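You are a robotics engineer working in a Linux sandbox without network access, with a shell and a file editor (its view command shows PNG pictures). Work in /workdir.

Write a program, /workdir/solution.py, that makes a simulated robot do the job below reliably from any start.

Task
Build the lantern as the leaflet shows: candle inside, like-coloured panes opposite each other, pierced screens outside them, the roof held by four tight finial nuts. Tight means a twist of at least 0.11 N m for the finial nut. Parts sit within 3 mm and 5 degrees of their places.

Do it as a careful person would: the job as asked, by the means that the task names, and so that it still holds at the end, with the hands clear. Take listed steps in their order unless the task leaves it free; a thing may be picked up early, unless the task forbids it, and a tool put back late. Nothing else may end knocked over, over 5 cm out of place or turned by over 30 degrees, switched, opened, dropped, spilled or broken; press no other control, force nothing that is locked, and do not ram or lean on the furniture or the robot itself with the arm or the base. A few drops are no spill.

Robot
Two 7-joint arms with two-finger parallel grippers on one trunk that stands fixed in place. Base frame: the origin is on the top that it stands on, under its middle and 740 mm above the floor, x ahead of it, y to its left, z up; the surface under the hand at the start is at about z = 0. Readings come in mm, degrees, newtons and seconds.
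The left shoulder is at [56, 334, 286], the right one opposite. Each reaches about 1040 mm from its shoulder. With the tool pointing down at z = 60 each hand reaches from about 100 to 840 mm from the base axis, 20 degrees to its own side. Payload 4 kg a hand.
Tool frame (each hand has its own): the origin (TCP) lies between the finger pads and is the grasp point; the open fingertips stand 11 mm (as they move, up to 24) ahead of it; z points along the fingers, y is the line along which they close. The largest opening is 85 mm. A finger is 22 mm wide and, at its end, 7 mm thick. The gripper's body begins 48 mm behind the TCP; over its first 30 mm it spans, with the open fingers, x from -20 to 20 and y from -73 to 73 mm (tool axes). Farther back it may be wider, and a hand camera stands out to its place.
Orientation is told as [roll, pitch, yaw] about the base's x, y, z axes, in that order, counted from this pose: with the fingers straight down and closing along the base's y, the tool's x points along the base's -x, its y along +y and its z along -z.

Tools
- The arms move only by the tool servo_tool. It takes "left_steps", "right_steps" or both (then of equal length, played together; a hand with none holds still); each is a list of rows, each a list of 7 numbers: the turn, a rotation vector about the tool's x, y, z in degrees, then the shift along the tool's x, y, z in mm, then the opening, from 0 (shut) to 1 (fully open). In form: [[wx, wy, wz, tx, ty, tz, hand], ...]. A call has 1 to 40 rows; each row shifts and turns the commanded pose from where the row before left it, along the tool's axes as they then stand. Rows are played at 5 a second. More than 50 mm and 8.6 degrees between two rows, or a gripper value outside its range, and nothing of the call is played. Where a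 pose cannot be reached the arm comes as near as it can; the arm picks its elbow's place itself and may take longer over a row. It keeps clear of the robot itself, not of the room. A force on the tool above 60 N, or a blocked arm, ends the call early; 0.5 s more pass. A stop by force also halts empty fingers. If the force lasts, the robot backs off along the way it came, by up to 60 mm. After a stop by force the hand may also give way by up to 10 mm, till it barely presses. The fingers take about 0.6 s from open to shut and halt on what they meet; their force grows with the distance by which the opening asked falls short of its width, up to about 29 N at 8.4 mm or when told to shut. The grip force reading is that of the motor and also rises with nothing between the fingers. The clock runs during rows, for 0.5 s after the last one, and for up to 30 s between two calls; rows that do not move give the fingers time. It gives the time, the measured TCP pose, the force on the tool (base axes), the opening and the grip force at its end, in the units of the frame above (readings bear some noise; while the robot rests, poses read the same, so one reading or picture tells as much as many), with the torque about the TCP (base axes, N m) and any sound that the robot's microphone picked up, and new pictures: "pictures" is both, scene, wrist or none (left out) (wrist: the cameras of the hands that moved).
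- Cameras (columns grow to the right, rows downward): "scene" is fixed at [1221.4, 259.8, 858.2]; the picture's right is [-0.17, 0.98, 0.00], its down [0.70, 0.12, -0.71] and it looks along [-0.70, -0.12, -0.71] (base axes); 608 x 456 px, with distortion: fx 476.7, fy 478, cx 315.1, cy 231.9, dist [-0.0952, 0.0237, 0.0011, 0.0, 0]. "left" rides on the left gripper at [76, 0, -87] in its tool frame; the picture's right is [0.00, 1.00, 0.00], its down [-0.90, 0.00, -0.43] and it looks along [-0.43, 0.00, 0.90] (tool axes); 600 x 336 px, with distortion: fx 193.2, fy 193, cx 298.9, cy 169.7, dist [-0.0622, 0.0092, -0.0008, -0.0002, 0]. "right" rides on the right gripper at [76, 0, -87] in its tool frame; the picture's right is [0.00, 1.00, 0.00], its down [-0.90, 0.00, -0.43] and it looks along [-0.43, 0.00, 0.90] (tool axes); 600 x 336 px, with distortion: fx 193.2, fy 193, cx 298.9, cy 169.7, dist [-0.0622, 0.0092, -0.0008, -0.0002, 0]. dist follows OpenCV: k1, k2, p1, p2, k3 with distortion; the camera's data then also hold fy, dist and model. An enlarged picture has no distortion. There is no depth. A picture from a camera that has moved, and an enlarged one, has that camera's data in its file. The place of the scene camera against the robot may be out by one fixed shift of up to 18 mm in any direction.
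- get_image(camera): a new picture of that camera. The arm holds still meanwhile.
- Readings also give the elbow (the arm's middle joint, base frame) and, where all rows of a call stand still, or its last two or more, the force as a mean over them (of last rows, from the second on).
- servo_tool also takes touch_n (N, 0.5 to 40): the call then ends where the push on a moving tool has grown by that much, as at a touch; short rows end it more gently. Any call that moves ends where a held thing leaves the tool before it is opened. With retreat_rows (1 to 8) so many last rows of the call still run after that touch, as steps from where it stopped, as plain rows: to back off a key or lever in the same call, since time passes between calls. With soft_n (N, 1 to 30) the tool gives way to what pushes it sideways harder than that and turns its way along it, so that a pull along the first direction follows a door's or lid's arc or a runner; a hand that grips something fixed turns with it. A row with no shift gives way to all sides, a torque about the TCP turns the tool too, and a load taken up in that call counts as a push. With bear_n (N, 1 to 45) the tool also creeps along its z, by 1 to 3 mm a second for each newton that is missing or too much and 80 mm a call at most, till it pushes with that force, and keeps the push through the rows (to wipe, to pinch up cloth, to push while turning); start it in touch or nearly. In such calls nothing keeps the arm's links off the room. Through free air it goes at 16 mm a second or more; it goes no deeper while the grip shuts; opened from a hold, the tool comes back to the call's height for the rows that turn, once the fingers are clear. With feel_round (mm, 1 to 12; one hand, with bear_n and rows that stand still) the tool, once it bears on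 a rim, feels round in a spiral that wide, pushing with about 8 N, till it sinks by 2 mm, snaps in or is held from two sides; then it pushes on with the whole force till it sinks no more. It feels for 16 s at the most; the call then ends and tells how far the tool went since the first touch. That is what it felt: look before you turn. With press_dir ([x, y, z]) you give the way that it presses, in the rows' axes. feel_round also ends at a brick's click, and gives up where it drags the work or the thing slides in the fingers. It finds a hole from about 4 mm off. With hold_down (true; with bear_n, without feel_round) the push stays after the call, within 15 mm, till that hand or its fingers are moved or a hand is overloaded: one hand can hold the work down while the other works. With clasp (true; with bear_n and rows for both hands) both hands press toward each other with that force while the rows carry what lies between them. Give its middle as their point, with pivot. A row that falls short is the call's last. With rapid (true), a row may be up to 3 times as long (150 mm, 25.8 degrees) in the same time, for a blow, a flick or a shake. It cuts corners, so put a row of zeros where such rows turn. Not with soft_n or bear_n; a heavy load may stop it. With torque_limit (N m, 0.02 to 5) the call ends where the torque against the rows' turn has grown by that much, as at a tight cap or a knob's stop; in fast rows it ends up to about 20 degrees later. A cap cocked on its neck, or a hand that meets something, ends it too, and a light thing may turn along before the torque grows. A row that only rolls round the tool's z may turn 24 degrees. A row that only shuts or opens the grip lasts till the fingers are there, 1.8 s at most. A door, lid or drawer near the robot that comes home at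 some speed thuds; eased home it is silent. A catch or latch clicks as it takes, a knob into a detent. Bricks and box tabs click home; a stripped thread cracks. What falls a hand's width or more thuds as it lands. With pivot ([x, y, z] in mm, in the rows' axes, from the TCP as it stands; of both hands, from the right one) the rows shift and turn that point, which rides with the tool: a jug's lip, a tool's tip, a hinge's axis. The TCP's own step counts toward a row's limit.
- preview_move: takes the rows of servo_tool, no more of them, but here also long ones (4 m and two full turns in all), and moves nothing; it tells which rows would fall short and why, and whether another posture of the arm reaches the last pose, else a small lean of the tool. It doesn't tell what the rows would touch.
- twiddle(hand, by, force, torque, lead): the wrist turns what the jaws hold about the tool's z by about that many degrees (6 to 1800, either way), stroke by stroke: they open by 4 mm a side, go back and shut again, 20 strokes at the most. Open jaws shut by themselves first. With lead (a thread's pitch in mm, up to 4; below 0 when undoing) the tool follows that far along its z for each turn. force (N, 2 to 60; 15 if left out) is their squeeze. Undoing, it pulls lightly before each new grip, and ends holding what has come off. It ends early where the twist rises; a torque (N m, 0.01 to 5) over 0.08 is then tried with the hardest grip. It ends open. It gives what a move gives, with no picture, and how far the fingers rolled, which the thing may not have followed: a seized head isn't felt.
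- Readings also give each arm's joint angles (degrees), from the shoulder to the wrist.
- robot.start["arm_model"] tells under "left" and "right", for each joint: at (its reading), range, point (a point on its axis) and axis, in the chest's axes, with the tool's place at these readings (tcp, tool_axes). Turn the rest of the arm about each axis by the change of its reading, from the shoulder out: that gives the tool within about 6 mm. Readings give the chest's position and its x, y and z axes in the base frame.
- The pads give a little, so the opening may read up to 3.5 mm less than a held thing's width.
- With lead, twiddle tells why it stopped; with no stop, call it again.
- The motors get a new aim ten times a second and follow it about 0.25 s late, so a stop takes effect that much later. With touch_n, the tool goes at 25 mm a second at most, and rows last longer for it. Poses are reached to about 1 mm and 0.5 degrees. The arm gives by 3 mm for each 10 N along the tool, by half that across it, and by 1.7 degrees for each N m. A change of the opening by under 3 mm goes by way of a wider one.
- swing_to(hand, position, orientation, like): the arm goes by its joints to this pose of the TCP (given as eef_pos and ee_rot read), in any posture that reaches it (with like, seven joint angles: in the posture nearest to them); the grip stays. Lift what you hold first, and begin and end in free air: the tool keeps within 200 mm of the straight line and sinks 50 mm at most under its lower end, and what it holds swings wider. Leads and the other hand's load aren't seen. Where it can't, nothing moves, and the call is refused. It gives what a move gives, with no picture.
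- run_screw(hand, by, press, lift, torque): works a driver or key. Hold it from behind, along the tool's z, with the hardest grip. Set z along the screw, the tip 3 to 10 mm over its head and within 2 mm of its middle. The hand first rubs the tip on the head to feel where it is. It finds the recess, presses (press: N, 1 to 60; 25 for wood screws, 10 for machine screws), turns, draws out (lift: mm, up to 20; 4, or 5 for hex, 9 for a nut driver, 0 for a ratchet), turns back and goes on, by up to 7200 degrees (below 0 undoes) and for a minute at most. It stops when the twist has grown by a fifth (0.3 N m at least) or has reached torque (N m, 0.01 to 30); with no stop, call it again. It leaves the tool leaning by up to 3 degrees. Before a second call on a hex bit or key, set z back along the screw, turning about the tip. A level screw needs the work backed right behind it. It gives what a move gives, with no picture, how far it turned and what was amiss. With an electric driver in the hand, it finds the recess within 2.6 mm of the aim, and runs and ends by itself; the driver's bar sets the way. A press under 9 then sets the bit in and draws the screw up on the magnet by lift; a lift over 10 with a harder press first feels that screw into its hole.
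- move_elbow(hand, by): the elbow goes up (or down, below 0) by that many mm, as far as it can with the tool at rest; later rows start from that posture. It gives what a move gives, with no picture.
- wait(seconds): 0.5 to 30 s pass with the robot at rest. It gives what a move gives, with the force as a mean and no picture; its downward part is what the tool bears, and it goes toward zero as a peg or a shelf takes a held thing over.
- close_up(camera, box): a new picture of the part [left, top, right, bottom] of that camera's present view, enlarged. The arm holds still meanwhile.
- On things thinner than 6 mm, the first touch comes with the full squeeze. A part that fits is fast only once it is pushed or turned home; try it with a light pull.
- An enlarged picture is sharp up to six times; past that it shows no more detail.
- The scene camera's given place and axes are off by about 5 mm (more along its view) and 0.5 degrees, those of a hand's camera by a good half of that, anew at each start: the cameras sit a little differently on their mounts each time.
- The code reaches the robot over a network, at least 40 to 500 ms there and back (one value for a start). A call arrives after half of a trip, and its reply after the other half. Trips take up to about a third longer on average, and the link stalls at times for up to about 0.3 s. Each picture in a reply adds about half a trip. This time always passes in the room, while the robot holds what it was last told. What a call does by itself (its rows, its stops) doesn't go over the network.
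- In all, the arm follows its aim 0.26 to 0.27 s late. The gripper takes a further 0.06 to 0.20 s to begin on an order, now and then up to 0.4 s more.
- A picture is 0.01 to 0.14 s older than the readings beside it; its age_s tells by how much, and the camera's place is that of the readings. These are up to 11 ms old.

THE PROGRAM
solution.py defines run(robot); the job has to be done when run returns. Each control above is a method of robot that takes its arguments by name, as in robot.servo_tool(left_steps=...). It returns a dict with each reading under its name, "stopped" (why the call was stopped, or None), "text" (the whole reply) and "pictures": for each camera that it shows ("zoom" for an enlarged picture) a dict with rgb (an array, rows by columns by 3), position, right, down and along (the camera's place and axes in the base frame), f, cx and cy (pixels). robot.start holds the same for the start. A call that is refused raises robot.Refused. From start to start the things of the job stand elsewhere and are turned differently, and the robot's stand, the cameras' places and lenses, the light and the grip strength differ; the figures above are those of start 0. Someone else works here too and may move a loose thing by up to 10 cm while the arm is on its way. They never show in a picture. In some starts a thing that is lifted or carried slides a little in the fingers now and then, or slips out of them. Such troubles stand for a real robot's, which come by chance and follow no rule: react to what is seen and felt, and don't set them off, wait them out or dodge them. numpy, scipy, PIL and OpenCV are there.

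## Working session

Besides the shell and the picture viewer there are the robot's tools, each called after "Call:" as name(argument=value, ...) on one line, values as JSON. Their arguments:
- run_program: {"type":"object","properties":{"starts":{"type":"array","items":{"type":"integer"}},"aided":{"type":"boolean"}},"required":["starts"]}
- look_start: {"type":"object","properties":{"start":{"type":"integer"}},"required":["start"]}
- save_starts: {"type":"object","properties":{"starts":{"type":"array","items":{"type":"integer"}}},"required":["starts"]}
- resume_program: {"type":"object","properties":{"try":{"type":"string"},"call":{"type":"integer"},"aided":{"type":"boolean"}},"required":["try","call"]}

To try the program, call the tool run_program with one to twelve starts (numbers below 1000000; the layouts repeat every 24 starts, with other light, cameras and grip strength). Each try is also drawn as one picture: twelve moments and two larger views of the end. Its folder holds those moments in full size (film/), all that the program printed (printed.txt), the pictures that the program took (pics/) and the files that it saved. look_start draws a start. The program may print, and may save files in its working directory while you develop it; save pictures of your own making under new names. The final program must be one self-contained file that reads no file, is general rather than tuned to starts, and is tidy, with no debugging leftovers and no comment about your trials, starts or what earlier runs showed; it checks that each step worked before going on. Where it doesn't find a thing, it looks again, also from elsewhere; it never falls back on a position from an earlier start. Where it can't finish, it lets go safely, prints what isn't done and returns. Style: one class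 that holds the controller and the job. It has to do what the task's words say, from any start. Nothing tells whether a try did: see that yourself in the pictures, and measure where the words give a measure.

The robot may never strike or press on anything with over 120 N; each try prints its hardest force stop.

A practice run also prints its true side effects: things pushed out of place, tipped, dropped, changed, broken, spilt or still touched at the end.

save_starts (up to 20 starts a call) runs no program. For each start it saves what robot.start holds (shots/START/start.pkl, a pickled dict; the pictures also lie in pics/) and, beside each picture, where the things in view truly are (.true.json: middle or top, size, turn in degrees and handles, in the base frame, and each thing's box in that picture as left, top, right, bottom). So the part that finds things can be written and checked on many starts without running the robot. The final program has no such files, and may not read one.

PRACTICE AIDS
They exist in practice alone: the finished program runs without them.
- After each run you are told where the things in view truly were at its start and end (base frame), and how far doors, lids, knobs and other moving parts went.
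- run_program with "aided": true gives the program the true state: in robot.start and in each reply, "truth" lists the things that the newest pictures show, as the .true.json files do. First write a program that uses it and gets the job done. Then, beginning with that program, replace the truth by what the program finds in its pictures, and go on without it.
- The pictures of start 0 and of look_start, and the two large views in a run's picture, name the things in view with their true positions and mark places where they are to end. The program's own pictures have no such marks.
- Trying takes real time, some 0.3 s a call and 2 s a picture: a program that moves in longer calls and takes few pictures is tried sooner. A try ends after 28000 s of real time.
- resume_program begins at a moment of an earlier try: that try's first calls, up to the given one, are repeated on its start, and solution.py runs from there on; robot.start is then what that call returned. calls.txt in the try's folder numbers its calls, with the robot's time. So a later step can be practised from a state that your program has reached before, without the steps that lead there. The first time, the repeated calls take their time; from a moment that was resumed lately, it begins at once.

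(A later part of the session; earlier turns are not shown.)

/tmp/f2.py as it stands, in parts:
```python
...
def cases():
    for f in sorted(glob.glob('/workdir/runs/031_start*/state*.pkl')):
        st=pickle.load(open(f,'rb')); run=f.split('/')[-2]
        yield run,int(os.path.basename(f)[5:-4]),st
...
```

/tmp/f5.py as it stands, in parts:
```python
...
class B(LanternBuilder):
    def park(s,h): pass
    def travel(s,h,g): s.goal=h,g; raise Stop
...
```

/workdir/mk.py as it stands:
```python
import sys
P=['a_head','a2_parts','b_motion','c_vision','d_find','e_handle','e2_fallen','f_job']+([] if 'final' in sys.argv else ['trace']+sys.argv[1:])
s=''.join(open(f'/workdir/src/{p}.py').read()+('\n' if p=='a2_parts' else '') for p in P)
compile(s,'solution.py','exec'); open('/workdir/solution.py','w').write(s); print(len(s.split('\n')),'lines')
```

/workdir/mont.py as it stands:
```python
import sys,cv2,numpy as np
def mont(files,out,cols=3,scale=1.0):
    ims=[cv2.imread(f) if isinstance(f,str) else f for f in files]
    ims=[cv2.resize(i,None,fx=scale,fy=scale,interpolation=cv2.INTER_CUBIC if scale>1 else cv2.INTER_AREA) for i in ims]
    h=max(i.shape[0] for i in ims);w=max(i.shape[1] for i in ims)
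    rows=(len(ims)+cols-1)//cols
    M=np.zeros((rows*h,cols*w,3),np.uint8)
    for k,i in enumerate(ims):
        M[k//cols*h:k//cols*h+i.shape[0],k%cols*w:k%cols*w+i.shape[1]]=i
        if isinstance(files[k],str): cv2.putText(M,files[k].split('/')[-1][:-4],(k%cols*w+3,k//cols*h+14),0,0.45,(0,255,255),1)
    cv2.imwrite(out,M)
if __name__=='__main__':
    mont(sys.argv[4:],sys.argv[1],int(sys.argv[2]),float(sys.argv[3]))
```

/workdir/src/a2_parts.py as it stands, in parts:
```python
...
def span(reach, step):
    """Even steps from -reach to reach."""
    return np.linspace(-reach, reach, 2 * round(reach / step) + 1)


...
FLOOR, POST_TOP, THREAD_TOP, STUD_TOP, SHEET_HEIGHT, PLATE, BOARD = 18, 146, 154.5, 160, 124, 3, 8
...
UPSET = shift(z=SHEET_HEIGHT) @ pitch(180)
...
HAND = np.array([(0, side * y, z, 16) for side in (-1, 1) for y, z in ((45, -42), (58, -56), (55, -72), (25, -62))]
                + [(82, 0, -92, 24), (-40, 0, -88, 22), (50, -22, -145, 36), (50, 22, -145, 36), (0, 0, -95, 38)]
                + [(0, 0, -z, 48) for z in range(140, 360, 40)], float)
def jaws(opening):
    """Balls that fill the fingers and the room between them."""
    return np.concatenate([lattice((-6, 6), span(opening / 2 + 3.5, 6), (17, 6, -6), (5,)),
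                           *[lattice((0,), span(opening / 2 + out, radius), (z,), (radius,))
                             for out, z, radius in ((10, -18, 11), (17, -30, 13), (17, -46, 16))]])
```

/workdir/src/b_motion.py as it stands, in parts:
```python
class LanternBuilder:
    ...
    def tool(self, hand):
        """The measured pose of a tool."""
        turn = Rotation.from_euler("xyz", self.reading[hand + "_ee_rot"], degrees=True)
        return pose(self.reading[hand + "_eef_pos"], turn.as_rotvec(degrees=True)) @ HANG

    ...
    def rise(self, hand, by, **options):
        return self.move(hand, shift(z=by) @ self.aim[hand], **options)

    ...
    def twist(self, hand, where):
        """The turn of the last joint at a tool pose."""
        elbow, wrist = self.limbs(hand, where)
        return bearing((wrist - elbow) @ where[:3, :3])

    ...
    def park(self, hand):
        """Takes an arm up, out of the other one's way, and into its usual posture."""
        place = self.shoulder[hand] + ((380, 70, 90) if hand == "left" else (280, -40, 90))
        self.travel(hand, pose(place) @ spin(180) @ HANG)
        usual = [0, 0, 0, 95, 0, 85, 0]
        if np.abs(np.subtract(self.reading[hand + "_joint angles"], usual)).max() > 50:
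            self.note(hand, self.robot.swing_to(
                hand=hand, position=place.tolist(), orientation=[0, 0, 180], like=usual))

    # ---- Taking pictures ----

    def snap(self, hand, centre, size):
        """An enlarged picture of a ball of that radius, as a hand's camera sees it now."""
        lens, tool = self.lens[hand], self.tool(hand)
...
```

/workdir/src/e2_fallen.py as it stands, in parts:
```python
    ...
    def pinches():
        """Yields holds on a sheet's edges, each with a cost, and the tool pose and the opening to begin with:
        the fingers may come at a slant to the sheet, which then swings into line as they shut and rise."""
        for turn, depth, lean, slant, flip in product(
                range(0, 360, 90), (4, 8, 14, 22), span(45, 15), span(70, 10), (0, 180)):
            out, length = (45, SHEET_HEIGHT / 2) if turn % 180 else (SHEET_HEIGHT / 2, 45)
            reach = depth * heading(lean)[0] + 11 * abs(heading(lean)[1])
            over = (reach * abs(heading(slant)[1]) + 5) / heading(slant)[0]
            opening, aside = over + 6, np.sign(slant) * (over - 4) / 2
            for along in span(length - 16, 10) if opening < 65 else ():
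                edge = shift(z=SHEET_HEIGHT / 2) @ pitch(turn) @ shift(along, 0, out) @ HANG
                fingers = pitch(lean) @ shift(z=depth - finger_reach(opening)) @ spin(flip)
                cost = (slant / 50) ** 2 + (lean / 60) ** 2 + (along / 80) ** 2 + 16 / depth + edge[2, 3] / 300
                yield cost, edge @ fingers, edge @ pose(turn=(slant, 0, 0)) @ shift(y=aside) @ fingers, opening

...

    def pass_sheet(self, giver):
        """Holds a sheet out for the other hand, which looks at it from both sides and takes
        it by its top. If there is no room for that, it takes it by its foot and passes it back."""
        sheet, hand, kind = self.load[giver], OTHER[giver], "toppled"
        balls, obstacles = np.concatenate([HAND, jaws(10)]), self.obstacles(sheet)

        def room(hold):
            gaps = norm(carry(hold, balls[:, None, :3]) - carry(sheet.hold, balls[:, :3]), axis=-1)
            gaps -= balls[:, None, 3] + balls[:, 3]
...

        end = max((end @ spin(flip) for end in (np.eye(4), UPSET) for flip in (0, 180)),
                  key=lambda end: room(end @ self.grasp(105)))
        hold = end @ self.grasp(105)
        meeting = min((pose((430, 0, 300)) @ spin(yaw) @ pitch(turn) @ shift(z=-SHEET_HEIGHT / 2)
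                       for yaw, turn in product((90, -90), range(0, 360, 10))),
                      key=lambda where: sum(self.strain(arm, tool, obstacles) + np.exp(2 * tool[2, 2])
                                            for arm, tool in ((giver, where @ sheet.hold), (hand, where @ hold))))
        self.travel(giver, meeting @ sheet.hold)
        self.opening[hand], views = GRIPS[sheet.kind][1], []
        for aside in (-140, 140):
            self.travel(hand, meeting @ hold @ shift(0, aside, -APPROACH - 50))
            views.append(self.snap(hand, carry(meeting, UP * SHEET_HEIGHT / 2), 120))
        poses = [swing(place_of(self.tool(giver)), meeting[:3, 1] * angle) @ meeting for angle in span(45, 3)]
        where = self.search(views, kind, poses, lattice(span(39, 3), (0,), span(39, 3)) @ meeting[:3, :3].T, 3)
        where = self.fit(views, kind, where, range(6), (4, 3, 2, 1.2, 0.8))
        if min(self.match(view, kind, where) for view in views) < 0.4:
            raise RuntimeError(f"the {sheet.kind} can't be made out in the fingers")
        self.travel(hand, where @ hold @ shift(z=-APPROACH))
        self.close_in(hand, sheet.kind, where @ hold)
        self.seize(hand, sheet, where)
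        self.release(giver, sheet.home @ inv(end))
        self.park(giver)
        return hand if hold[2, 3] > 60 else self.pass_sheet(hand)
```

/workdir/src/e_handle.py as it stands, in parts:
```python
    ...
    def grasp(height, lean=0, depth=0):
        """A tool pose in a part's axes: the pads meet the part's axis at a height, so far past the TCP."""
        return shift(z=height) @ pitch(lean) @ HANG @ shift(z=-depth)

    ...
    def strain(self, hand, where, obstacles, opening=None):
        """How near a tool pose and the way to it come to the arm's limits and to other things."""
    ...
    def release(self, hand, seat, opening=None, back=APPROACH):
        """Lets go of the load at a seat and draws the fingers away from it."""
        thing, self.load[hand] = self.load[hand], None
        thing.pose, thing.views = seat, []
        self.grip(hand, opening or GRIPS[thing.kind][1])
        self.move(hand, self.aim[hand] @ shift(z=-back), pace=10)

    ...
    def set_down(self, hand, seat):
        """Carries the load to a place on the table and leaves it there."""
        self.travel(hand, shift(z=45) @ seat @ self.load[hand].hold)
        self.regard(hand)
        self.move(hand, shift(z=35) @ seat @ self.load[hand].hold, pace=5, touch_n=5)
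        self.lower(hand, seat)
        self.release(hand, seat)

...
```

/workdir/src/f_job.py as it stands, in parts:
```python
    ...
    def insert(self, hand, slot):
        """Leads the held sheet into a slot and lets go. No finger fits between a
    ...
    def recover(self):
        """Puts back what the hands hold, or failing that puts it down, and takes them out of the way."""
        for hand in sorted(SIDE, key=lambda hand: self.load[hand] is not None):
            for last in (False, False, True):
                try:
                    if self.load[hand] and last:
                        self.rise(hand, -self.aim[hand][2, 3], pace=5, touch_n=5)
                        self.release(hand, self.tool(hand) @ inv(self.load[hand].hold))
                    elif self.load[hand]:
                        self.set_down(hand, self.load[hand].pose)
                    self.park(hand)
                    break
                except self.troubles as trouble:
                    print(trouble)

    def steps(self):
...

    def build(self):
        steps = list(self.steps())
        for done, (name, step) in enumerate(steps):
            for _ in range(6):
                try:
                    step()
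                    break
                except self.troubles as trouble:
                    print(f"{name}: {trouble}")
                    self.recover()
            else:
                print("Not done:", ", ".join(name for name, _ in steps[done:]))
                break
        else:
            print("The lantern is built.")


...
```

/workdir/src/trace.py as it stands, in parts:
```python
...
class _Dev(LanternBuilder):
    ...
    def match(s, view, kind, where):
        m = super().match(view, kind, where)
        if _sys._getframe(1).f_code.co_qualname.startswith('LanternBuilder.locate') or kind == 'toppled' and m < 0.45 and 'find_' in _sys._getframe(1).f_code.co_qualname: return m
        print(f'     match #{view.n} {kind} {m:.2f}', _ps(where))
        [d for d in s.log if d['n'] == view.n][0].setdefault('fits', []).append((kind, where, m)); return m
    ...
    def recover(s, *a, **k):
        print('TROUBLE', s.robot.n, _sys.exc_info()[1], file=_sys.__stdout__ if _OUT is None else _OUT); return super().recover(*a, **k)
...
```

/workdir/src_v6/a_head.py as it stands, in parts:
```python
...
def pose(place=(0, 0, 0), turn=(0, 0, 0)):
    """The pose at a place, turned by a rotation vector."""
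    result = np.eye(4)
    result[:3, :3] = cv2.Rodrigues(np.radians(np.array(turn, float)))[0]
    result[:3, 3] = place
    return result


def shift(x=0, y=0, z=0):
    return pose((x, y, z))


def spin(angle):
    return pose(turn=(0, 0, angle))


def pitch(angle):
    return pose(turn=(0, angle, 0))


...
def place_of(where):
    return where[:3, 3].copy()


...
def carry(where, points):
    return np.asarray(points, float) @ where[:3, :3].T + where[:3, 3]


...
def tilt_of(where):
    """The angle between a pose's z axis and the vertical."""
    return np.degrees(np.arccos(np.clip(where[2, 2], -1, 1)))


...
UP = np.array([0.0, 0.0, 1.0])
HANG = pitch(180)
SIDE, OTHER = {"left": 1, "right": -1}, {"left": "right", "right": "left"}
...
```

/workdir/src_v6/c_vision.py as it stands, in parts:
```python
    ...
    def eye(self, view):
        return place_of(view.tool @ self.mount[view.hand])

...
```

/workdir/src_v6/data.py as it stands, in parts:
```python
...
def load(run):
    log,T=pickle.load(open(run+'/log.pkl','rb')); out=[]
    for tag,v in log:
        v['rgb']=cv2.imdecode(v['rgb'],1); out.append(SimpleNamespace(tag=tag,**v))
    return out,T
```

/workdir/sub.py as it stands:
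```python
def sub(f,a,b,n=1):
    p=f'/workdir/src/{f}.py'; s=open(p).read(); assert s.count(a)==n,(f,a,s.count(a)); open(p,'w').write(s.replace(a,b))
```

View /workdir/start0/pics/000_scene.png

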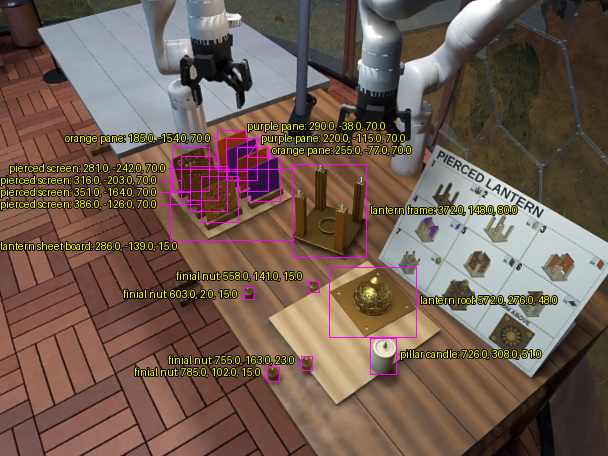

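```bash
cd /workdir && cp -r src src_v7 && python3 - <<'E'
from sub import sub
s=open('src/e2_fallen.py').read()
a=s.index('    def pass_sheet(self, giver):')
b=s.index('        self.travel(giver, meeting @ sheet.hold)')
new='''    def plan_meeting(self, giver):
        """Where to hold a sheet out, and which way round the other hand is to take it: by its top, if there is room."""
        sheet, hand = self.load[giver], OTHER[giver]
        balls, obstacles, ways = np.concatenate([HAND, jaws(10)]), self.obstacles(sheet), []
        for upset, flip in product((False, True), (0, 180)):
            end = (UPSET if upset else np.eye(4)) @ spin(flip)
            hold = end @ self.grasp(105)
            gaps = norm(carry(hold, balls[:, None, :3]) - carry(sheet.hold, balls[:, :3]), axis=-1)
            room = (gaps - balls[:, None, 3] - balls[:, 3]).min()
            for x, yaw, turn in product((430, 500), (90, -90), range(0, 360, 10)) if room > 3 else ():
                where = pose((x, 0, 300)) @ spin(yaw) @ pitch(turn) @ shift(z=-SHEET_HEIGHT / 2)
                tools = {giver: where @ sheet.hold, hand: where @ hold}
                if all(tool[2, 2] < 0.2 and SIDE[arm] * tool[1, 2] < 0.2 for arm, tool in tools.items()):
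                    cost = sum(self.strain(arm, tool, obstacles) + np.exp(2 * tool[2, 2]) for arm, tool in tools.items())
                    ways.append((cost + 3 * upset + 15 / room, where, end))
        cost, where, end = min(ways, key=lambda way: way[0], default=(np.inf, None, None))
        if cost == np.inf:
            raise RuntimeError(f"the {sheet.kind} can't be handed over")
        return where, end

    def pass_sheet(self, giver):
        """Holds a sheet out for the other hand, which looks at it from both sides and takes it.
        If that hand has to take it by its foot, it passes it back."""
        sheet, hand, kind = self.load[giver], OTHER[giver], "toppled"
        meeting, end = self.plan_meeting(giver)
        hold = end @ self.grasp(105)
'''
s=s[:a]+new+s[b:]
s=s.replace('if min(self.match(view, kind, where) for view in views) < 0.4:','if np.mean([self.match(view, kind, where) for view in views]) < 0.35:')
s=s.replace('span(45, 15), span(70, 10), (0, 180)','span(45, 15), span(60, 10), (0, 180)')
open('src/e2_fallen.py','w').write(s)
E
cat show.py | head -30; cat /tmp/f2.py | head -30
cat > /tmp/f7.py <<'E'
import sys; sys.path.insert(0,'/workdir'); sys.path.insert(0,'/tmp')
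from show import *
from f2 import cases
import time
run,n,st=list(cases())[0]
b=LanternBuilder.__new__(LanternBuilder); vars(b).update(st); b.things=[SimpleNamespace(**t) for t in st['things']]
sh=b.things[st['which']]
seen=set(); H=[]
for cost,hold,start,op in b.pinches():
    k=(tuple(hold[:3,2].round(2)),tuple(hold[:3,0].round(2)),tuple((hold[:3,3]/25).round()))
    if k not in seen: seen.add(k); H.append(hold)
print(len(H))
H=[b.grasp(105),UPSET@b.grasp(105),UPSET@spin(180)@b.grasp(105)]+H[::int(sys.argv[1])]
for hold in H:
    sh.hold=hold; out=''
    for h in SIDE:
        b.load={h:sh,OTHER[h]:None}
        try:
            w,end=b.plan_meeting(h); g=w@hold; o=w@end@b.grasp(105); ob=b.obstacles(sh)
            out+=' | %s %s x%.0f tilt %3.0f %3.0f strain %.2f %.2f tw %4.0f %4.0f'%(h[0],'foot' if end[2,2]<0 else 'top ',carry(w,UP*62)[0],180-tilt_of(g),180-tilt_of(o),b.strain(h,g,ob),b.strain(OTHER[h],o,ob),b.twist(h,g),b.twist(OTHER[h],o))
        except RuntimeError: out+=' | %s NONE'%h[0]
    print(place_of(hold).round(),hold[:3,2].round(1),hold[:3,0].round(1),out,flush=True)
E
python3 /tmp/f7.py 7
```

```text
import sys,pickle,cv2,numpy as np,glob
sys.path.insert(0,'/workdir')
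from types import SimpleNamespace
from mont import mont
exec(''.join(open(f'/workdir/src/{p}.py').read()+'\n' for p in ['a_head','a2_parts','b_motion','c_vision','d_find','e_handle','e2_fallen','f_job']))
np.set_printoptions(suppress=True,precision=2,linewidth=200)
def views(run):
    out=[]
    for d in pickle.load(open(sorted(glob.glob(f'/workdir/runs/{run}*/log.pkl'),key=len)[0],'rb')):
        v=SimpleNamespace(**d); v.jpg=v.rgb; v.rgb=None; v.load=v.load and SimpleNamespace(**v.load); v.fits=d.get('fits',[]); out.append(v)
    return out
def ready(v):
    if v.rgb is None: v.rgb=cv2.imdecode(v.jpg,1)[:,:,::-1].copy()
    b=LanternBuilder.__new__(LanternBuilder); b.mount={h:v.mount for h in SIDE}; return b
def draw(v,fits=None,text=''):
    b=ready(v); im=v.rgb[:,:,::-1].copy()
    for k,w,m in (v.fits if fits is None else fits):
        p,n=b.outline(v,k,w)
        for u in b.project(v,carry(w,p)): cv2.circle(im,(int(u[0]*16),int(u[1]*16)),14,(0,255,0),-1,cv2.LINE_AA,4)
        text+=f' {k} {m:.2f}'
    cv2.putText(im,f'{v.n} {text}',(4,16),0,.55,(0,255,255),1); return im
if __name__=='__main__':
    V=views(sys.argv[1]); sel=sys.argv[4:]
    W=[v for v in V if str(v.n) in sel or any(k in sel for k,_,_ in v.fits)]
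    mont([draw(v) for v in W[:24]],'/workdir/pics/m.png',int(sys.argv[2]),float(sys.argv[3]))
import sys; sys.path.insert(0,'/workdir')
from show import *
import os
def cases():
    for f in sorted(glob.glob('/workdir/runs/031_start*/state*.pkl')):
        st=pickle.load(open(f,'rb')); run=f.split('/')[-2]
        yield run,int(os.path.basename(f)[5:-4]),st
if __name__=='__main__':
    ims=[]; cache={}
    for run,n,st in list(cases())[int(sys.argv[1]):int(sys.argv[2])]:
        V={v.n:v for v in views(run+'/'[:0])}
        for k in st['views']: ims.append(draw(V[k],[],f"{run} {n} {[t['tilt'] for t in st['truth']]}"))
    mont(ims,'/workdir/pics/m.png',4,0.75)
372
[  0.   0. 105.] [ 0.  0. -1.] [-1.  0. -0.]  | l foot x500 tilt  80 100 strain 0.00 0.07 tw   39  -20 | r foot x500 tilt 100  80 strain 0.07 0.00 tw  -20   39
[ 0.  0. 19.] [-0.  0.  1.] [1. 0. 0.]  | l top  x500 tilt  80 100 strain 0.00 0.07 tw   39  -20 | r top  x500 tilt 100  80 strain 0.07 0.00 tw  -20   39
[ 0.  0. 19.] [0. 0. 1.] [-1. -0.  0.]  | l top  x500 tilt  80 100 strain 0.00 0.07 tw   39  -20 | r top  x500 tilt 100  80 strain 0.07 0.00 tw  -20   39
[-41.   0. 136.] [ 0.7  0.  -0.7] [-0.7  0.  -0.7]  | l foot x500 tilt  55  80 strain 0.23 0.00 tw -106  -39 | r foot x500 tilt  55  80 strain 0.23 0.00 tw  106   39
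[ 17.   0. 136.] [ 0.7  0.  -0.7] [0.7 0.  0.7]  | l foot x500 tilt  65  70 strain 0.03 0.00 tw   50  -53 | r foot x430 tilt  65  70 strain 0.00 0.00 tw  -42   46
[ -4.   0. 138.] [ 0.7  0.  -0.7] [0.7 0.  0.7]  | l foot x430 tilt  65  70 strain 0.00 0.00 tw   46  -46 | r foot x430 tilt  65  70 strain 0.00 0.00 tw  -46   46
[-28.   0. 139.] [ 0.5  0.  -0.9] [0.9 0.  0.5]  | l foot x430 tilt  70  80 strain 0.00 0.00 tw   46  -31 | r foot x430 tilt  80  70 strain 0.00 0.00 tw  -31   46
[ -5.   0. 142.] [ 0.3  0.  -1. ] [1.  0.  0.3]  | l foot x500 tilt  75  90 strain 0.03 0.00 tw   45  -29 | r foot x500 tilt  85  80 strain 0.00 0.00 tw  -33   39
[ 19.   0. 143.] [ 0.  0. -1.] [1. 0. 0.]  | l foot x500 tilt  80 100 strain 0.59 0.07 tw -136  -20 | r foot x500 tilt 100  80 strain 0.15 0.00 tw  -19   39
[-20.   0. 139.] [-0.5  0.  -0.9] [-0.9  0.   0.5]  | l foot x500 tilt  60  90 strain 0.00 0.00 tw   60  -29 | r foot x500 tilt  80  70 strain 0.00 0.00 tw  -32   53
[ 38.   0. 139.] [-0.5  0.  -0.9] [ 0.9  0.  -0.5]  | l foot x500 tilt  60  90 strain 0.28 0.00 tw -111  -29 | r foot x500 tilt  70  80 strain 0.46 0.00 tw  126   39
[ 22.   0. 136.] [-0.7  0.  -0.7] [ 0.7  0.  -0.7]  | l foot x500 tilt  55  80 strain 0.26 0.00 tw -109  -39 | r foot x500 tilt  55  80 strain 0.26 0.00 tw  109   39
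[ -6.   0. 138.] [-0.7  0.  -0.7] [ 0.7  0.  -0.7]  | l foot x500 tilt  55  80 strain 0.30 0.00 tw -113  -39 | r foot x500 tilt  55  80 strain 0.30 0.00 tw  113   39
[ -7.   0. 135.] [ 0.5  0.  -0.9] [0.9 0.  0.5]  | l foot x430 tilt  70  80 strain 0.00 0.00 tw   42  -31 | r foot x430 tilt  80  70 strain 0.00 0.00 tw  -27   46
[ 16.   0. 137.] [ 0.3  0.  -1. ] [1.  0.  0.3]  | l foot x500 tilt  65 100 strain 0.00 0.07 tw   56  -20 | r foot x500 tilt  85  80 strain 0.00 0.00 tw  -30   39
[-22.   0. 135.] [-0.5  0.  -0.9] [-0.9  0.   0.5]  | l foot x500 tilt  60  90 strain 0.00 0.00 tw   60  -29 | r foot x500 tilt  80  70 strain 0.00 0.00 tw  -32   53
[-10.   0. 131.] [ 0.  0. -1.] [-1.  0. -0.]  | l foot x500 tilt  80 100 strain 0.62 0.07 tw -138  -20 | r foot x500 tilt 100  80 strain 0.10 0.00 tw  -20   39
[57.  0. 56.] [-0.7  0.  -0.7] [-0.7  0.   0.7]  | l foot x430 tilt  65  70 strain 0.00 0.00 tw   62  -46 | r foot x430 tilt  65  70 strain 0.00 0.00 tw  -62   46
[ 60.   0. 108.] [-0.9  0.  -0.5] [-0.5  0.   0.9]  | l top  x430 tilt  10  50 strain 0.00 0.07 tw  -41  -83 | r top  x430 tilt  10  50 strain 0.00 0.07 tw   41   83
[60.  0. 62.] [-0.9  0.  -0.5] [ 0.5  0.  -0.9]  | l top  x430 tilt  50  10 strain 0.05 0.00 tw   77   42 | r top  x430 tilt  50  10 strain 0.05 0.00 tw  -77  -41
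[ 63.   0. 113.] [-1.   0.  -0.3] [ 0.3  0.  -1. ]  | l top  x500 tilt  35  40 strain 0.30 0.19 tw  113 -101 | r top  x500 tilt  35  40 strain 0.30 0.19 tw -113  101
[64.  0. 62.] [-1.  0. -0.] [-0.  0.  1.]  | l top  x430 tilt  30  60 strain 0.00 0.01 tw  -62  -63 | r top  x430 tilt  30  60 strain 0.00 0.01 tw   62   63
[63.  0. 85.] [-1.   0.   0.3] [0.3 0.  1. ]  | l top  x430 tilt  45  60 strain 0.06 0.01 tw  -81  -63 | r top  x430 tilt  45  60 strain 0.06 0.01 tw   81   63
[63.  0. 30.] [-1.   0.   0.3] [-0.3  0.  -1. ]  | l top  x430 tilt  55  50 strain 0.02 0.07 tw   71  -83 | r top  x430 tilt  55  50 strain 0.02 0.07 tw  -71   83
[60.  0. 99.] [-0.9  0.   0.5] [-0.5  0.  -0.9]  | l top  x430 tilt  60  60 strain 0.04 0.01 tw   75  -63 | r top  x430 tilt  60  60 strain 0.04 0.01 tw  -75   63
[57.  0. 59.] [-0.7  0.   0.7] [0.7 0.  0.7]  | l top  x500 tilt  55  80 strain 0.16 0.00 tw  -97  -39 | r top  x500 tilt  55  80 strain 0.16 0.00 tw   97   39
[57.  0.  4.] [-0.7  0.   0.7] [-0.7  0.  -0.7]  | l top  x430 tilt  65  70 strain 0.00 0.00 tw   57  -46 | r top  x430 tilt  65  70 strain 0.00 0.00 tw  -57   46
[58.  0. 56.] [-1.   0.  -0.3] [ 0.3  0.  -1. ]  | l top  x430 tilt  55  20 strain 0.02 0.00 tw   70   50 | r top  x430 tilt  55  20 strain 0.02 0.00 tw  -70  -50
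[59.  0. 80.] [-1.  0. -0.] [ 0.  0. -1.]  | l top  x430 tilt  60  30 strain 0.01 0.00 tw   68   62 | r top  x430 tilt  60  30 strain 0.01 0.00 tw  -68  -62
[ 58.   0. 105.] [-1.   0.   0.3] [-0.3  0.  -1. ]  | l top  x430 tilt  65  40 strain 0.01 0.05 tw   65   78 | r top  x430 tilt  65  40 strain 0.01 0.05 tw  -65  -78
[ 12.   0. -12.] [-0.7  0.   0.7] [0.7 0.  0.7]  | l top  x500 tilt  55  80 strain 0.27 0.00 tw -110  -39 | r top  x500 tilt  55  80 strain 0.27 0.00 tw  110   39
[  3.   0. -13.] [-0.7  0.   0.7] [0.7 0.  0.7]  | l top  x500 tilt  55  80 strain 0.29 0.00 tw -111  -39 | r top  x500 tilt  55  80 strain 0.29 0.00 tw  111   39
[ 28.   0. -15.] [-0.5  0.   0.9] [0.9 0.  0.5]  | l top  x500 tilt  60  90 strain 0.30 0.00 tw -112  -29 | r top  x500 tilt  70  80 strain 0.48 0.00 tw  127   39
[ 34.   0. -18.] [-0.3  0.   1. ] [1.  0.  0.3]  | l top  x500 tilt  75  90 strain 0.51 0.00 tw -130  -29 | r top  x500 tilt  85  80 strain 0.70 0.00 tw  143   39
[ 10.   0. -19.] [-0.  0.  1.] [1. 0. 0.]  | l top  x500 tilt  80 100 strain 0.61 0.07 tw -137  -20 | r top  x500 tilt 100  80 strain 0.10 0.00 tw  -20   39
[-14.   0. -18.] [0.3 0.  1. ] [ 1.   0.  -0.3]  | l top  x500 tilt  75  90 strain 0.00 0.00 tw   47  -29 | r top  x500 tilt  85  80 strain 0.00 0.00 tw  -35   39
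[-38.   0. -15.] [0.5 0.  0.9] [ 0.9  0.  -0.5]  | l top  x430 tilt  70  80 strain 0.00 0.00 tw   48  -31 | r top  x430 tilt  80  70 strain 0.00 0.00 tw  -33   46
[-22.   0. -12.] [0.7 0.  0.7] [ 0.7  0.  -0.7]  | l top  x430 tilt  65  70 strain 0.00 0.00 tw   49  -46 | r top  x430 tilt  65  70 strain 0.00 0.00 tw  -49   46
[  6.   0. -13.] [0.7 0.  0.7] [ 0.7  0.  -0.7]  | l top  x500 tilt  65  70 strain 0.00 0.00 tw   51  -53 | r top  x430 tilt  65  70 strain 0.00 0.00 tw  -44   46
[ 36.   0. -11.] [-0.5  0.   0.9] [0.9 0.  0.5]  | l top  x500 tilt  60  90 strain 0.29 0.00 tw -111  -29 | r top  x500 tilt  70  80 strain 0.46 0.00 tw  126   39
[  3.   0. -11.] [0.5 0.  0.9] [ 0.9  0.  -0.5]  | l top  x500 tilt  70  80 strain 0.01 0.00 tw   48  -39 | r top  x430 tilt  80  70 strain 0.00 0.00 tw  -26   46
[-18.   0.  -6.] [-0.3  0.   1. ] [1.  0.  0.3]  | l top  x500 tilt  75  90 strain 0.63 0.00 tw -138  -29 | r top  x500 tilt  85  80 strain 0.82 0.00 tw  150   39
[29.  0. -7.] [-0.  0.  1.] [-1.  0. -0.]  | l top  x500 tilt  80 100 strain 0.00 0.07 tw   45  -20 | r top  x500 tilt 100  80 strain 0.00 0.00 tw  -24   39
[ 8.  0. -6.] [0.3 0.  1. ] [-1.   0.   0.3]  | l top  x500 tilt  75  90 strain 0.61 0.00 tw -137  -29 | r top  x500 tilt  85  80 strain 0.80 0.00 tw  149   39
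[-57.   0.  40.] [0.7 0.  0.7] [-0.7  0.   0.7]  | l top  x500 tilt  55  80 strain 0.18 0.00 tw  -99  -39 | r top  x500 tilt  55  80 strain 0.18 0.00 tw   99   39
[-60.   0.  90.] [0.9 0.  0.5] [ 0.5  0.  -0.9]  | l top  x430 tilt  60  60 strain 0.03 0.01 tw   74  -63 | r top  x430 tilt  60  60 strain 0.03 0.01 tw  -73   63
[-63.   0.  20.] [1.  0.  0.3] [ 0.3  0.  -1. ]  | l top  x430 tilt  55  50 strain 0.02 0.07 tw   70  -83 | r top  x430 tilt  55  50 strain 0.02 0.07 tw  -70   83
[-63.   0.  66.] [1.  0.  0.3] [-0.3  0.   1. ]  | l top  x430 tilt  45  60 strain 0.07 0.01 tw  -84  -63 | r top  x430 tilt  45  60 strain 0.07 0.01 tw   84   63
[-64.   0.  44.] [1. 0. 0.] [-0.  0.  1.]  | l top  x430 tilt  30  60 strain 0.01 0.01 tw  -65  -63 | r top  x430 tilt  30  60 strain 0.01 0.01 tw   65   63
[-63.   0. 113.] [ 1.   0.  -0.3] [-0.3  0.  -1. ]  | l top  x500 tilt  35  40 strain 0.30 0.19 tw  113 -101 | r top  x500 tilt  35  40 strain 0.30 0.19 tw -113  101
[-60.   0.  43.] [ 0.9  0.  -0.5] [-0.5  0.  -0.9]  | l top  x430 tilt  50  10 strain 0.03 0.00 tw   74   42 | r top  x430 tilt  50  10 strain 0.03 0.00 tw  -74  -41
[-60.   0.  89.] [ 0.9  0.  -0.5] [0.5 0.  0.9]  | l top  x430 tilt  10  50 strain 0.00 0.07 tw  -43  -83 | r top  x430 tilt  10  50 strain 0.00 0.07 tw   43   83
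[-57.   0.  38.] [ 0.7  0.  -0.7] [0.7 0.  0.7]  | l foot x430 tilt  65  70 strain 0.01 0.00 tw   64  -46 | r foot x430 tilt  65  70 strain 0.01 0.00 tw  -64   46
[-58.   0.  13.] [1.  0.  0.3] [-0.3  0.   1. ]  | l top  x430 tilt  35  70 strain 0.04 0.00 tw  -75  -46 | r top  x430 tilt  35  70 strain 0.04 0.00 tw   75   46
[-59.   0.  44.] [1. 0. 0.] [ 0.  0. -1.]  | l top  x430 tilt  60  30 strain 0.00 0.00 tw   61   62 | r top  x430 tilt  60  30 strain 0.00 0.00 tw  -61  -62
[-58.   0.  19.] [ 1.   0.  -0.3] [-0.3  0.  -1. ]  | l top  x430 tilt  55  20 strain 0.00 0.00 tw   62   50 | r top  x430 tilt  55  20 strain 0.00 0.00 tw  -62  -50
[-58.   0.  93.] [ 1.   0.  -0.3] [0.3 0.  1. ]  | l top  x430 tilt  25  50 strain 0.00 0.07 tw  -54  -83 | r top  x430 tilt  25  50 strain 0.00 0.07 tw   54   83
```

```bash
cd /workdir && python3 - <<'E'
from sub import sub
sub('e2_fallen','''            for x, yaw, turn in product((430, 500), (90, -90), range(0, 360, 10)) if room > 3 else ():
                where = pose((x, 0, 300)) @ spin(yaw) @ pitch(turn) @ shift(z=-SHEET_HEIGHT / 2)
                tools = {giver: where @ sheet.hold, hand: where @ hold}
                if all(tool[2, 2] < 0.2 and SIDE[arm] * tool[1, 2] < 0.2 for arm, tool in tools.items()):
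                    cost = sum(self.strain(arm, tool, obstacles) + np.exp(2 * tool[2, 2]) for arm, tool in tools.items())
''','''            for x, yaw, turn in product((430, 500), (90, -90), range(0, 360, 10)) if room > 8 else ():
                where = pose((x, 0, 310)) @ spin(yaw) @ pitch(turn) @ shift(z=-SHEET_HEIGHT / 2)
                tools = (giver, where @ sheet.hold), (hand, where @ hold)
                if all(tool[2, 2] < 0.2 and SIDE[arm] * tool[1, 2] < 0.2 for arm, tool in tools):
                    cost = sum(self.strain(arm, tool, obstacles) + np.exp(2 * tool[2, 2]) for arm, tool in tools)
''')
sub('b_motion','''        """Takes an arm up, out of the other one's way, and into its usual posture."""
        place = self.shoulder[hand] + ((380, 70, 90) if hand == "left" else (280, -40, 90))
        self.travel(hand, pose(place) @ spin(180) @ HANG)
        usual = [0, 0, 0, 95, 0, 85, 0]
        if np.abs(np.subtract(self.reading[hand + "_joint angles"], usual)).max() > 50:
''','''        """Takes an arm up, out of the other one's way, and into its usual posture.
        One that is stuck at a joint's end high in the air swings there by its joints."""
        place = self.shoulder[hand] + ((380, 70, 90) if hand == "left" else (280, -40, 90))
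        usual, stuck = [0, 0, 0, 95, 0, 85, 0], False
        try:
            self.travel(hand, pose(place) @ spin(180) @ HANG)
        except self.troubles:
            stuck = "out of reach" in self.reading["text"] and self.tool(hand)[2, 3] > self.ceiling + 100
            if not stuck:
                raise
        if stuck or np.abs(np.subtract(self.reading[hand + "_joint angles"], usual)).max() > 50:
''')
sub('f_job','''        """Puts back what the hands hold, or failing that puts it down, and takes them out of the way."""
        for hand in sorted(SIDE, key=lambda hand: self.load[hand] is not None):
            for last in (False, False, True):
                try:
                    if self.load[hand] and last:
                        self.rise(hand, -self.aim[hand][2, 3], pace=5, touch_n=5)
                        self.release(hand, self.tool(hand) @ inv(self.load[hand].hold))
                    elif self.load[hand]:
                        self.set_down(hand, self.load[hand].pose)
                    self.park(hand)
                    break
                except self.troubles as trouble:
                    print(trouble)
''','''        """Puts back what the hands hold, or failing that puts it down, and tells whether both got out of the way."""
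        parked = 0
        for hand in sorted(SIDE, key=lambda hand: self.load[hand] is not None):
            for attempt in range(3):
                try:
                    if self.load[hand] and attempt == 1:
                        self.park(hand)
                    if self.load[hand] and attempt == 2:
                        self.rise(hand, -self.aim[hand][2, 3], pace=5, touch_n=5)
                        self.release(hand, self.tool(hand) @ inv(self.load[hand].hold))
                    elif self.load[hand]:
                        self.set_down(hand, self.load[hand].pose)
                    self.park(hand)
                    parked += 1
                    break
                except self.troubles as trouble:
                    print(trouble)
        return parked == len(SIDE)
''')
sub('f_job','''    def build(self):
        steps = list(self.steps())
        for done, (name, step) in enumerate(steps):
            for _ in range(6):
                try:
                    step()
                    break
                except self.troubles as trouble:
                    print(f"{name}: {trouble}")
                    self.recover()
            else:
                print("Not done:", ", ".join(name for name, _ in steps[done:]))
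                break
        else:
            print("The lantern is built.")
''','''    def attempt(self, name, step):
        """Does a step, beginning anew after a trouble; tells whether it got done."""
        for _ in range(6):
            try:
                step()
                return True
            except self.troubles as trouble:
                print(f"{name}: {trouble}")
                if not self.recover():
                    break
        return False

    def build(self):
        steps = list(self.steps())
        for done, (name, step) in enumerate(steps):
            if not self.attempt(name, step):
                print("Not done:", ", ".join(name for name, _ in steps[done:]))
                return
        print("The lantern is built.")
''')
E
cat sub.py; python3 - <<'E'
import pickle
s=pickle.load(open('/workdir/shots/0/start.pkl','rb')); print(list(s))
E
python3 mk.py
```

```text
def sub(f,a,b,n=1):
    p=f'/workdir/src/{f}.py'; s=open(p).read(); assert s.count(a)==n,(f,a,s.count(a)); open(p,'w').write(s.replace(a,b))
['stopped', 'text', 't', 'left_eef_pos', 'left_ee_rot', 'left_force', 'left_ft_torque', 'left_opening', 'left_grip_force', 'left_joint angles', 'left_elbow', 'right_eef_pos', 'right_ee_rot', 'right_force', 'right_ft_torque', 'right_opening', 'right_grip_force', 'right_joint angles', 'right_elbow', 'chest position', 'chest axes', 'pictures', 'arm_model']
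1434 lines
```

Call:
run_program(starts=[51,69,72,73])

```text
start 51: the program ran to its end; ended at 1621 s after 428 calls; force stops 0; side effects: none; picture: runs/036_start51/film.png
truly, at the start (base frame, mm): lantern frame middle [503.0, -29.0, 80.0], turned -153.0 degrees; pierced screen middle [266.0, -231.0, 70.0], turned -45.0 degrees; pierced screen middle [303.0, -194.0, 70.0], turned -45.0 degrees; pierced screen middle [340.0, -158.0, 70.0], turned -45.0 degrees; pierced screen middle [376.0, -121.0, 70.0], turned -45.0 degrees; orange pane middle [175.0, -138.0, 70.0], turned -45.0 degrees; purple pane middle [212.0, -101.0, 70.0], turned -45.0 degrees; orange pane middle [249.0, -65.0, 70.0], turned -45.0 degrees; purple pane middle [285.0, -28.0, 70.0], turned -45.0 degrees; pillar candle middle [746.0, 437.0, 22.0], turned -59.0 degrees; lantern roof middle [587.0, 257.0, 48.0], turned -143.0 degrees; finial nut middle [470.0, 160.0, 15.0], turned -19.0 degrees; finial nut middle [658.0, 118.0, 23.0], turned 50.0 degrees; finial nut middle [763.0, 170.0, 23.0], turned 95.0 degrees; finial nut middle [711.0, 268.0, 23.0], turned 108.0 degrees; lantern sheet board middle [276.0, -129.0, 15.0], turned 45.0 degrees
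truly, at the end (base frame, mm): lantern frame middle [501.0, -28.0, 80.0], turned -153.0 degrees; pierced screen middle [552.0, -2.0, 80.0], turned -63.0 degrees; pierced screen middle [528.0, -80.0, 80.0], turned -153.0 degrees; pierced screen middle [450.0, -54.0, 80.0], turned -63.0 degrees; pierced screen middle [475.0, 24.0, 80.0], turned -153.0 degrees; orange pane middle [524.0, -73.0, 80.0], turned -153.0 degrees; purple pane middle [546.0, -4.0, 80.0], turned -63.0 degrees; orange pane middle [478.0, 18.0, 80.0], turned -153.0 degrees; purple pane middle [456.0, -50.0, 80.0], turned -63.0 degrees; lantern roof middle [502.0, -29.0, 186.0], turned -153.0 degrees; finial nut middle [525.0, 45.0, 164.0], turned -147.0 degrees; finial nut middle [477.0, -100.0, 164.0], turned 46.0 degrees; finial nut middle [573.0, -52.0, 164.0], turned 112.0 degrees; finial nut middle [428.0, -4.0, 164.0], turned 85.0 degrees; lantern leaflet middle [514.0, 493.0, 133.0], turned 44.0 degrees; lantern sheet board middle [276.0, -129.0, 15.0], turned 44.0 degrees
TROUBLE 261 the nut has been moved
The lantern is built. 428 calls

start 69: the program ran to its end; ended at 1612 s after 420 calls; force stops 0; side effects: none; picture: runs/036_start69/film.png
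truly, at the start (base frame, mm): lantern frame middle [491.0, 35.0, 80.0], turned -70.0 degrees; pierced screen middle [268.0, -246.0, 70.0], turned -49.0 degrees; pierced screen middle [307.0, -212.0, 70.0], turned -49.0 degrees; pierced screen middle [347.0, -178.0, 70.0], turned -49.0 degrees; pierced screen middle [386.0, -144.0, 70.0], turned -49.0 degrees; orange pane middle [184.0, -147.0, 70.0], turned -49.0 degrees; purple pane middle [223.0, -113.0, 70.0], turned -49.0 degrees; orange pane middle [263.0, -79.0, 70.0], turned -49.0 degrees; purple pane middle [302.0, -45.0, 70.0], turned -49.0 degrees; pillar candle middle [617.0, 361.0, 51.0], turned -172.0 degrees; lantern roof middle [573.0, 233.0, 48.0], turned -135.0 degrees; finial nut middle [697.0, 49.0, 15.0], turned -172.0 degrees; finial nut middle [759.0, 107.0, 15.0], turned 43.0 degrees; finial nut middle [701.0, 243.0, 23.0], turned 119.0 degrees; finial nut middle [772.0, 321.0, 15.0], turned 89.0 degrees; lantern sheet board middle [285.0, -145.0, 15.0], turned 41.0 degrees
truly, at the end (base frame, mm): lantern frame middle [491.0, 35.0, 80.0], turned -70.0 degrees; pierced screen middle [546.0, 54.0, 80.0], turned -70.0 degrees; pierced screen middle [511.0, -19.0, 80.0], turned -160.0 degrees; pierced screen middle [437.0, 15.0, 80.0], turned -70.0 degrees; pierced screen middle [471.0, 89.0, 80.0], turned -160.0 degrees; orange pane middle [509.0, -13.0, 80.0], turned -160.0 degrees; purple pane middle [540.0, 52.0, 80.0], turned -70.0 degrees; orange pane middle [473.0, 83.0, 80.0], turned -160.0 degrees; purple pane middle [444.0, 17.0, 80.0], turned -70.0 degrees; pillar candle middle [491.0, 36.0, 61.0], turned 174.0 degrees; lantern roof middle [492.0, 36.0, 186.0], turned -160.0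 degrees; finial nut middle [459.0, -34.0, 164.0], turned 173.0 degrees; finial nut middle [560.0, 3.0, 164.0], turned 94.0 degrees; finial nut middle [523.0, 104.0, 164.0], turned 96.0 degrees; finial nut middle [422.0, 67.0, 164.0], turned 119.0 degrees; lantern leaflet middle [477.0, 486.0, 133.0], turned 58.0 degrees
The lantern is built. 420 calls

start 72: the program ran to its end; ended at 1820 s after 482 calls; force stops 0; side effects: none; picture: runs/036_start72/film.png
truly, at the start (base frame, mm): lantern frame middle [372.0, 148.0, 80.0], turned -17.0 degrees; pierced screen middle [281.0, -242.0, 70.0], turned -42.0 degrees; pierced screen middle [316.0, -203.0, 70.0], turned -42.0 degrees; pierced screen middle [351.0, -165.0, 70.0], turned -42.0 degrees; pierced screen middle [386.0, -126.0, 70.0], turned -42.0 degrees; orange pane middle [185.0, -154.0, 70.0], turned -42.0 degrees; purple pane middle [220.0, -115.0, 70.0], turned -42.0 degrees; orange pane middle [255.0, -77.0, 70.0], turned -42.0 degrees; purple pane middle [290.0, -38.0, 70.0], turned -42.0 degrees; pillar candle middle [726.0, 308.0, 51.0], turned -8.0 degrees; lantern roof middle [572.0, 276.0, 48.0], turned -139.0 degrees; finial nut middle [558.0, 141.0, 15.0], turned 70.0 degrees; finial nut middle [603.0, 2.0, 15.0], turned -34.0 degrees; finial nut middle [755.0, 163.0, 23.0], turned 25.0 degrees; finial nut middle [785.0, 102.0, 15.0], turned 142.0 degrees; lantern sheet board middle [286.0, -140.0, 15.0], turned 48.0 degrees
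truly, at the end (base frame, mm): lantern frame middle [372.0, 148.0, 80.0], turned -16.0 degrees; pierced screen middle [388.0, 204.0, 80.0], turned 164.0 degrees; pierced screen middle [428.0, 132.0, 80.0], turned -106.0 degrees; pierced screen middle [356.0, 93.0, 80.0], turned 164.0 degrees; pierced screen middle [316.0, 165.0, 80.0], turned -106.0 degrees; orange pane middle [421.0, 134.0, 80.0], turned -106.0 degrees; purple pane middle [386.0, 197.0, 80.0], turned 164.0 degrees; orange pane middle [322.0, 162.0, 80.0], turned -106.0 degrees; purple pane middle [358.0, 99.0, 80.0], turned 164.0 degrees; pillar candle middle [372.0, 149.0, 61.0], turned -58.0 degrees; lantern roof middle [373.0, 148.0, 186.0], turned -106.0 degrees; finial nut middle [335.0, 215.0, 164.0], turned 91.0 degrees; finial nut middle [409.0, 81.0, 164.0], turned -25.0 degrees; finial nut middle [305.0, 112.0, 164.0], turned -47.0 degrees; finial nut middle [439.0, 185.0, 164.0], turned -136.0 degrees; lantern leaflet middle [499.0, 502.0, 133.0], turned 52.0 degrees
TROUBLE 83 the orange pane slipped out of the fingers
The lantern is built. 482 calls

start 73: the program ran to its end; ended at 1660 s after 472 calls; force stops 0; side effects: none; picture: runs/036_start73/film.png
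truly, at the start (base frame, mm): lantern frame middle [374.0, 62.0, 80.0], turned 142.0 degrees; pierced screen middle [269.0, -240.0, 70.0], turned -45.0 degrees; pierced screen middle [306.0, -203.0, 70.0], turned -45.0 degrees; pierced screen middle [343.0, -166.0, 70.0], turned -45.0 degrees; pierced screen middle [380.0, -129.0, 70.0], turned -45.0 degrees; orange pane middle [178.0, -147.0, 70.0], turned -45.0 degrees; purple pane middle [215.0, -110.0, 70.0], turned -45.0 degrees; orange pane middle [252.0, -74.0, 70.0], turned -45.0 degrees; purple pane middle [289.0, -37.0, 70.0], turned -45.0 degrees; pillar candle middle [724.0, 387.0, 43.0], turned 26.0 degrees; lantern roof middle [584.0, 252.0, 48.0], turned -139.0 degrees; finial nut middle [621.0, 148.0, 23.0], turned -164.0 degrees; finial nut middle [777.0, 107.0, 10.0], turned 125.0 degrees; finial nut middle [720.0, 251.0, 23.0], turned 136.0 degrees; finial nut middle [831.0, 285.0, 15.0], turned -144.0 degrees; lantern leaflet middle [487.0, 484.0, 133.0], turned 36.0 degrees
truly, at the end (base frame, mm): lantern frame middle [370.0, 61.0, 80.0], turned 140.0 degrees; pierced screen middle [407.0, 106.0, 80.0], turned -40.0 degrees; pierced screen middle [415.0, 24.0, 80.0], turned -130.0 degrees; pierced screen middle [332.0, 17.0, 80.0], turned -40.0 degrees; pierced screen middle [326.0, 98.0, 80.0], turned -130.0 degrees; orange pane middle [409.0, 29.0, 80.0], turned -130.0 degrees; purple pane middle [403.0, 100.0, 80.0], turned -40.0 degrees; orange pane middle [332.0, 94.0, 80.0], turned -130.0 degrees; purple pane middle [337.0, 23.0, 80.0], turned -40.0 degrees; pillar candle middle [370.0, 62.0, 61.0], turned -14.0 degrees; lantern roof middle [371.0, 62.0, 186.0], turned -130.0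 degrees; finial nut middle [363.0, 137.0, 164.0], turned -162.0 degrees; finial nut middle [294.0, 55.0, 164.0], turned 86.0 degrees; finial nut middle [377.0, -15.0, 164.0], turned 111.0 degrees; finial nut middle [446.0, 68.0, 164.0], turned -83.0 degrees; lantern leaflet middle [487.0, 484.0, 133.0], turned 36.0 degrees
The lantern is built. 472 calls
```

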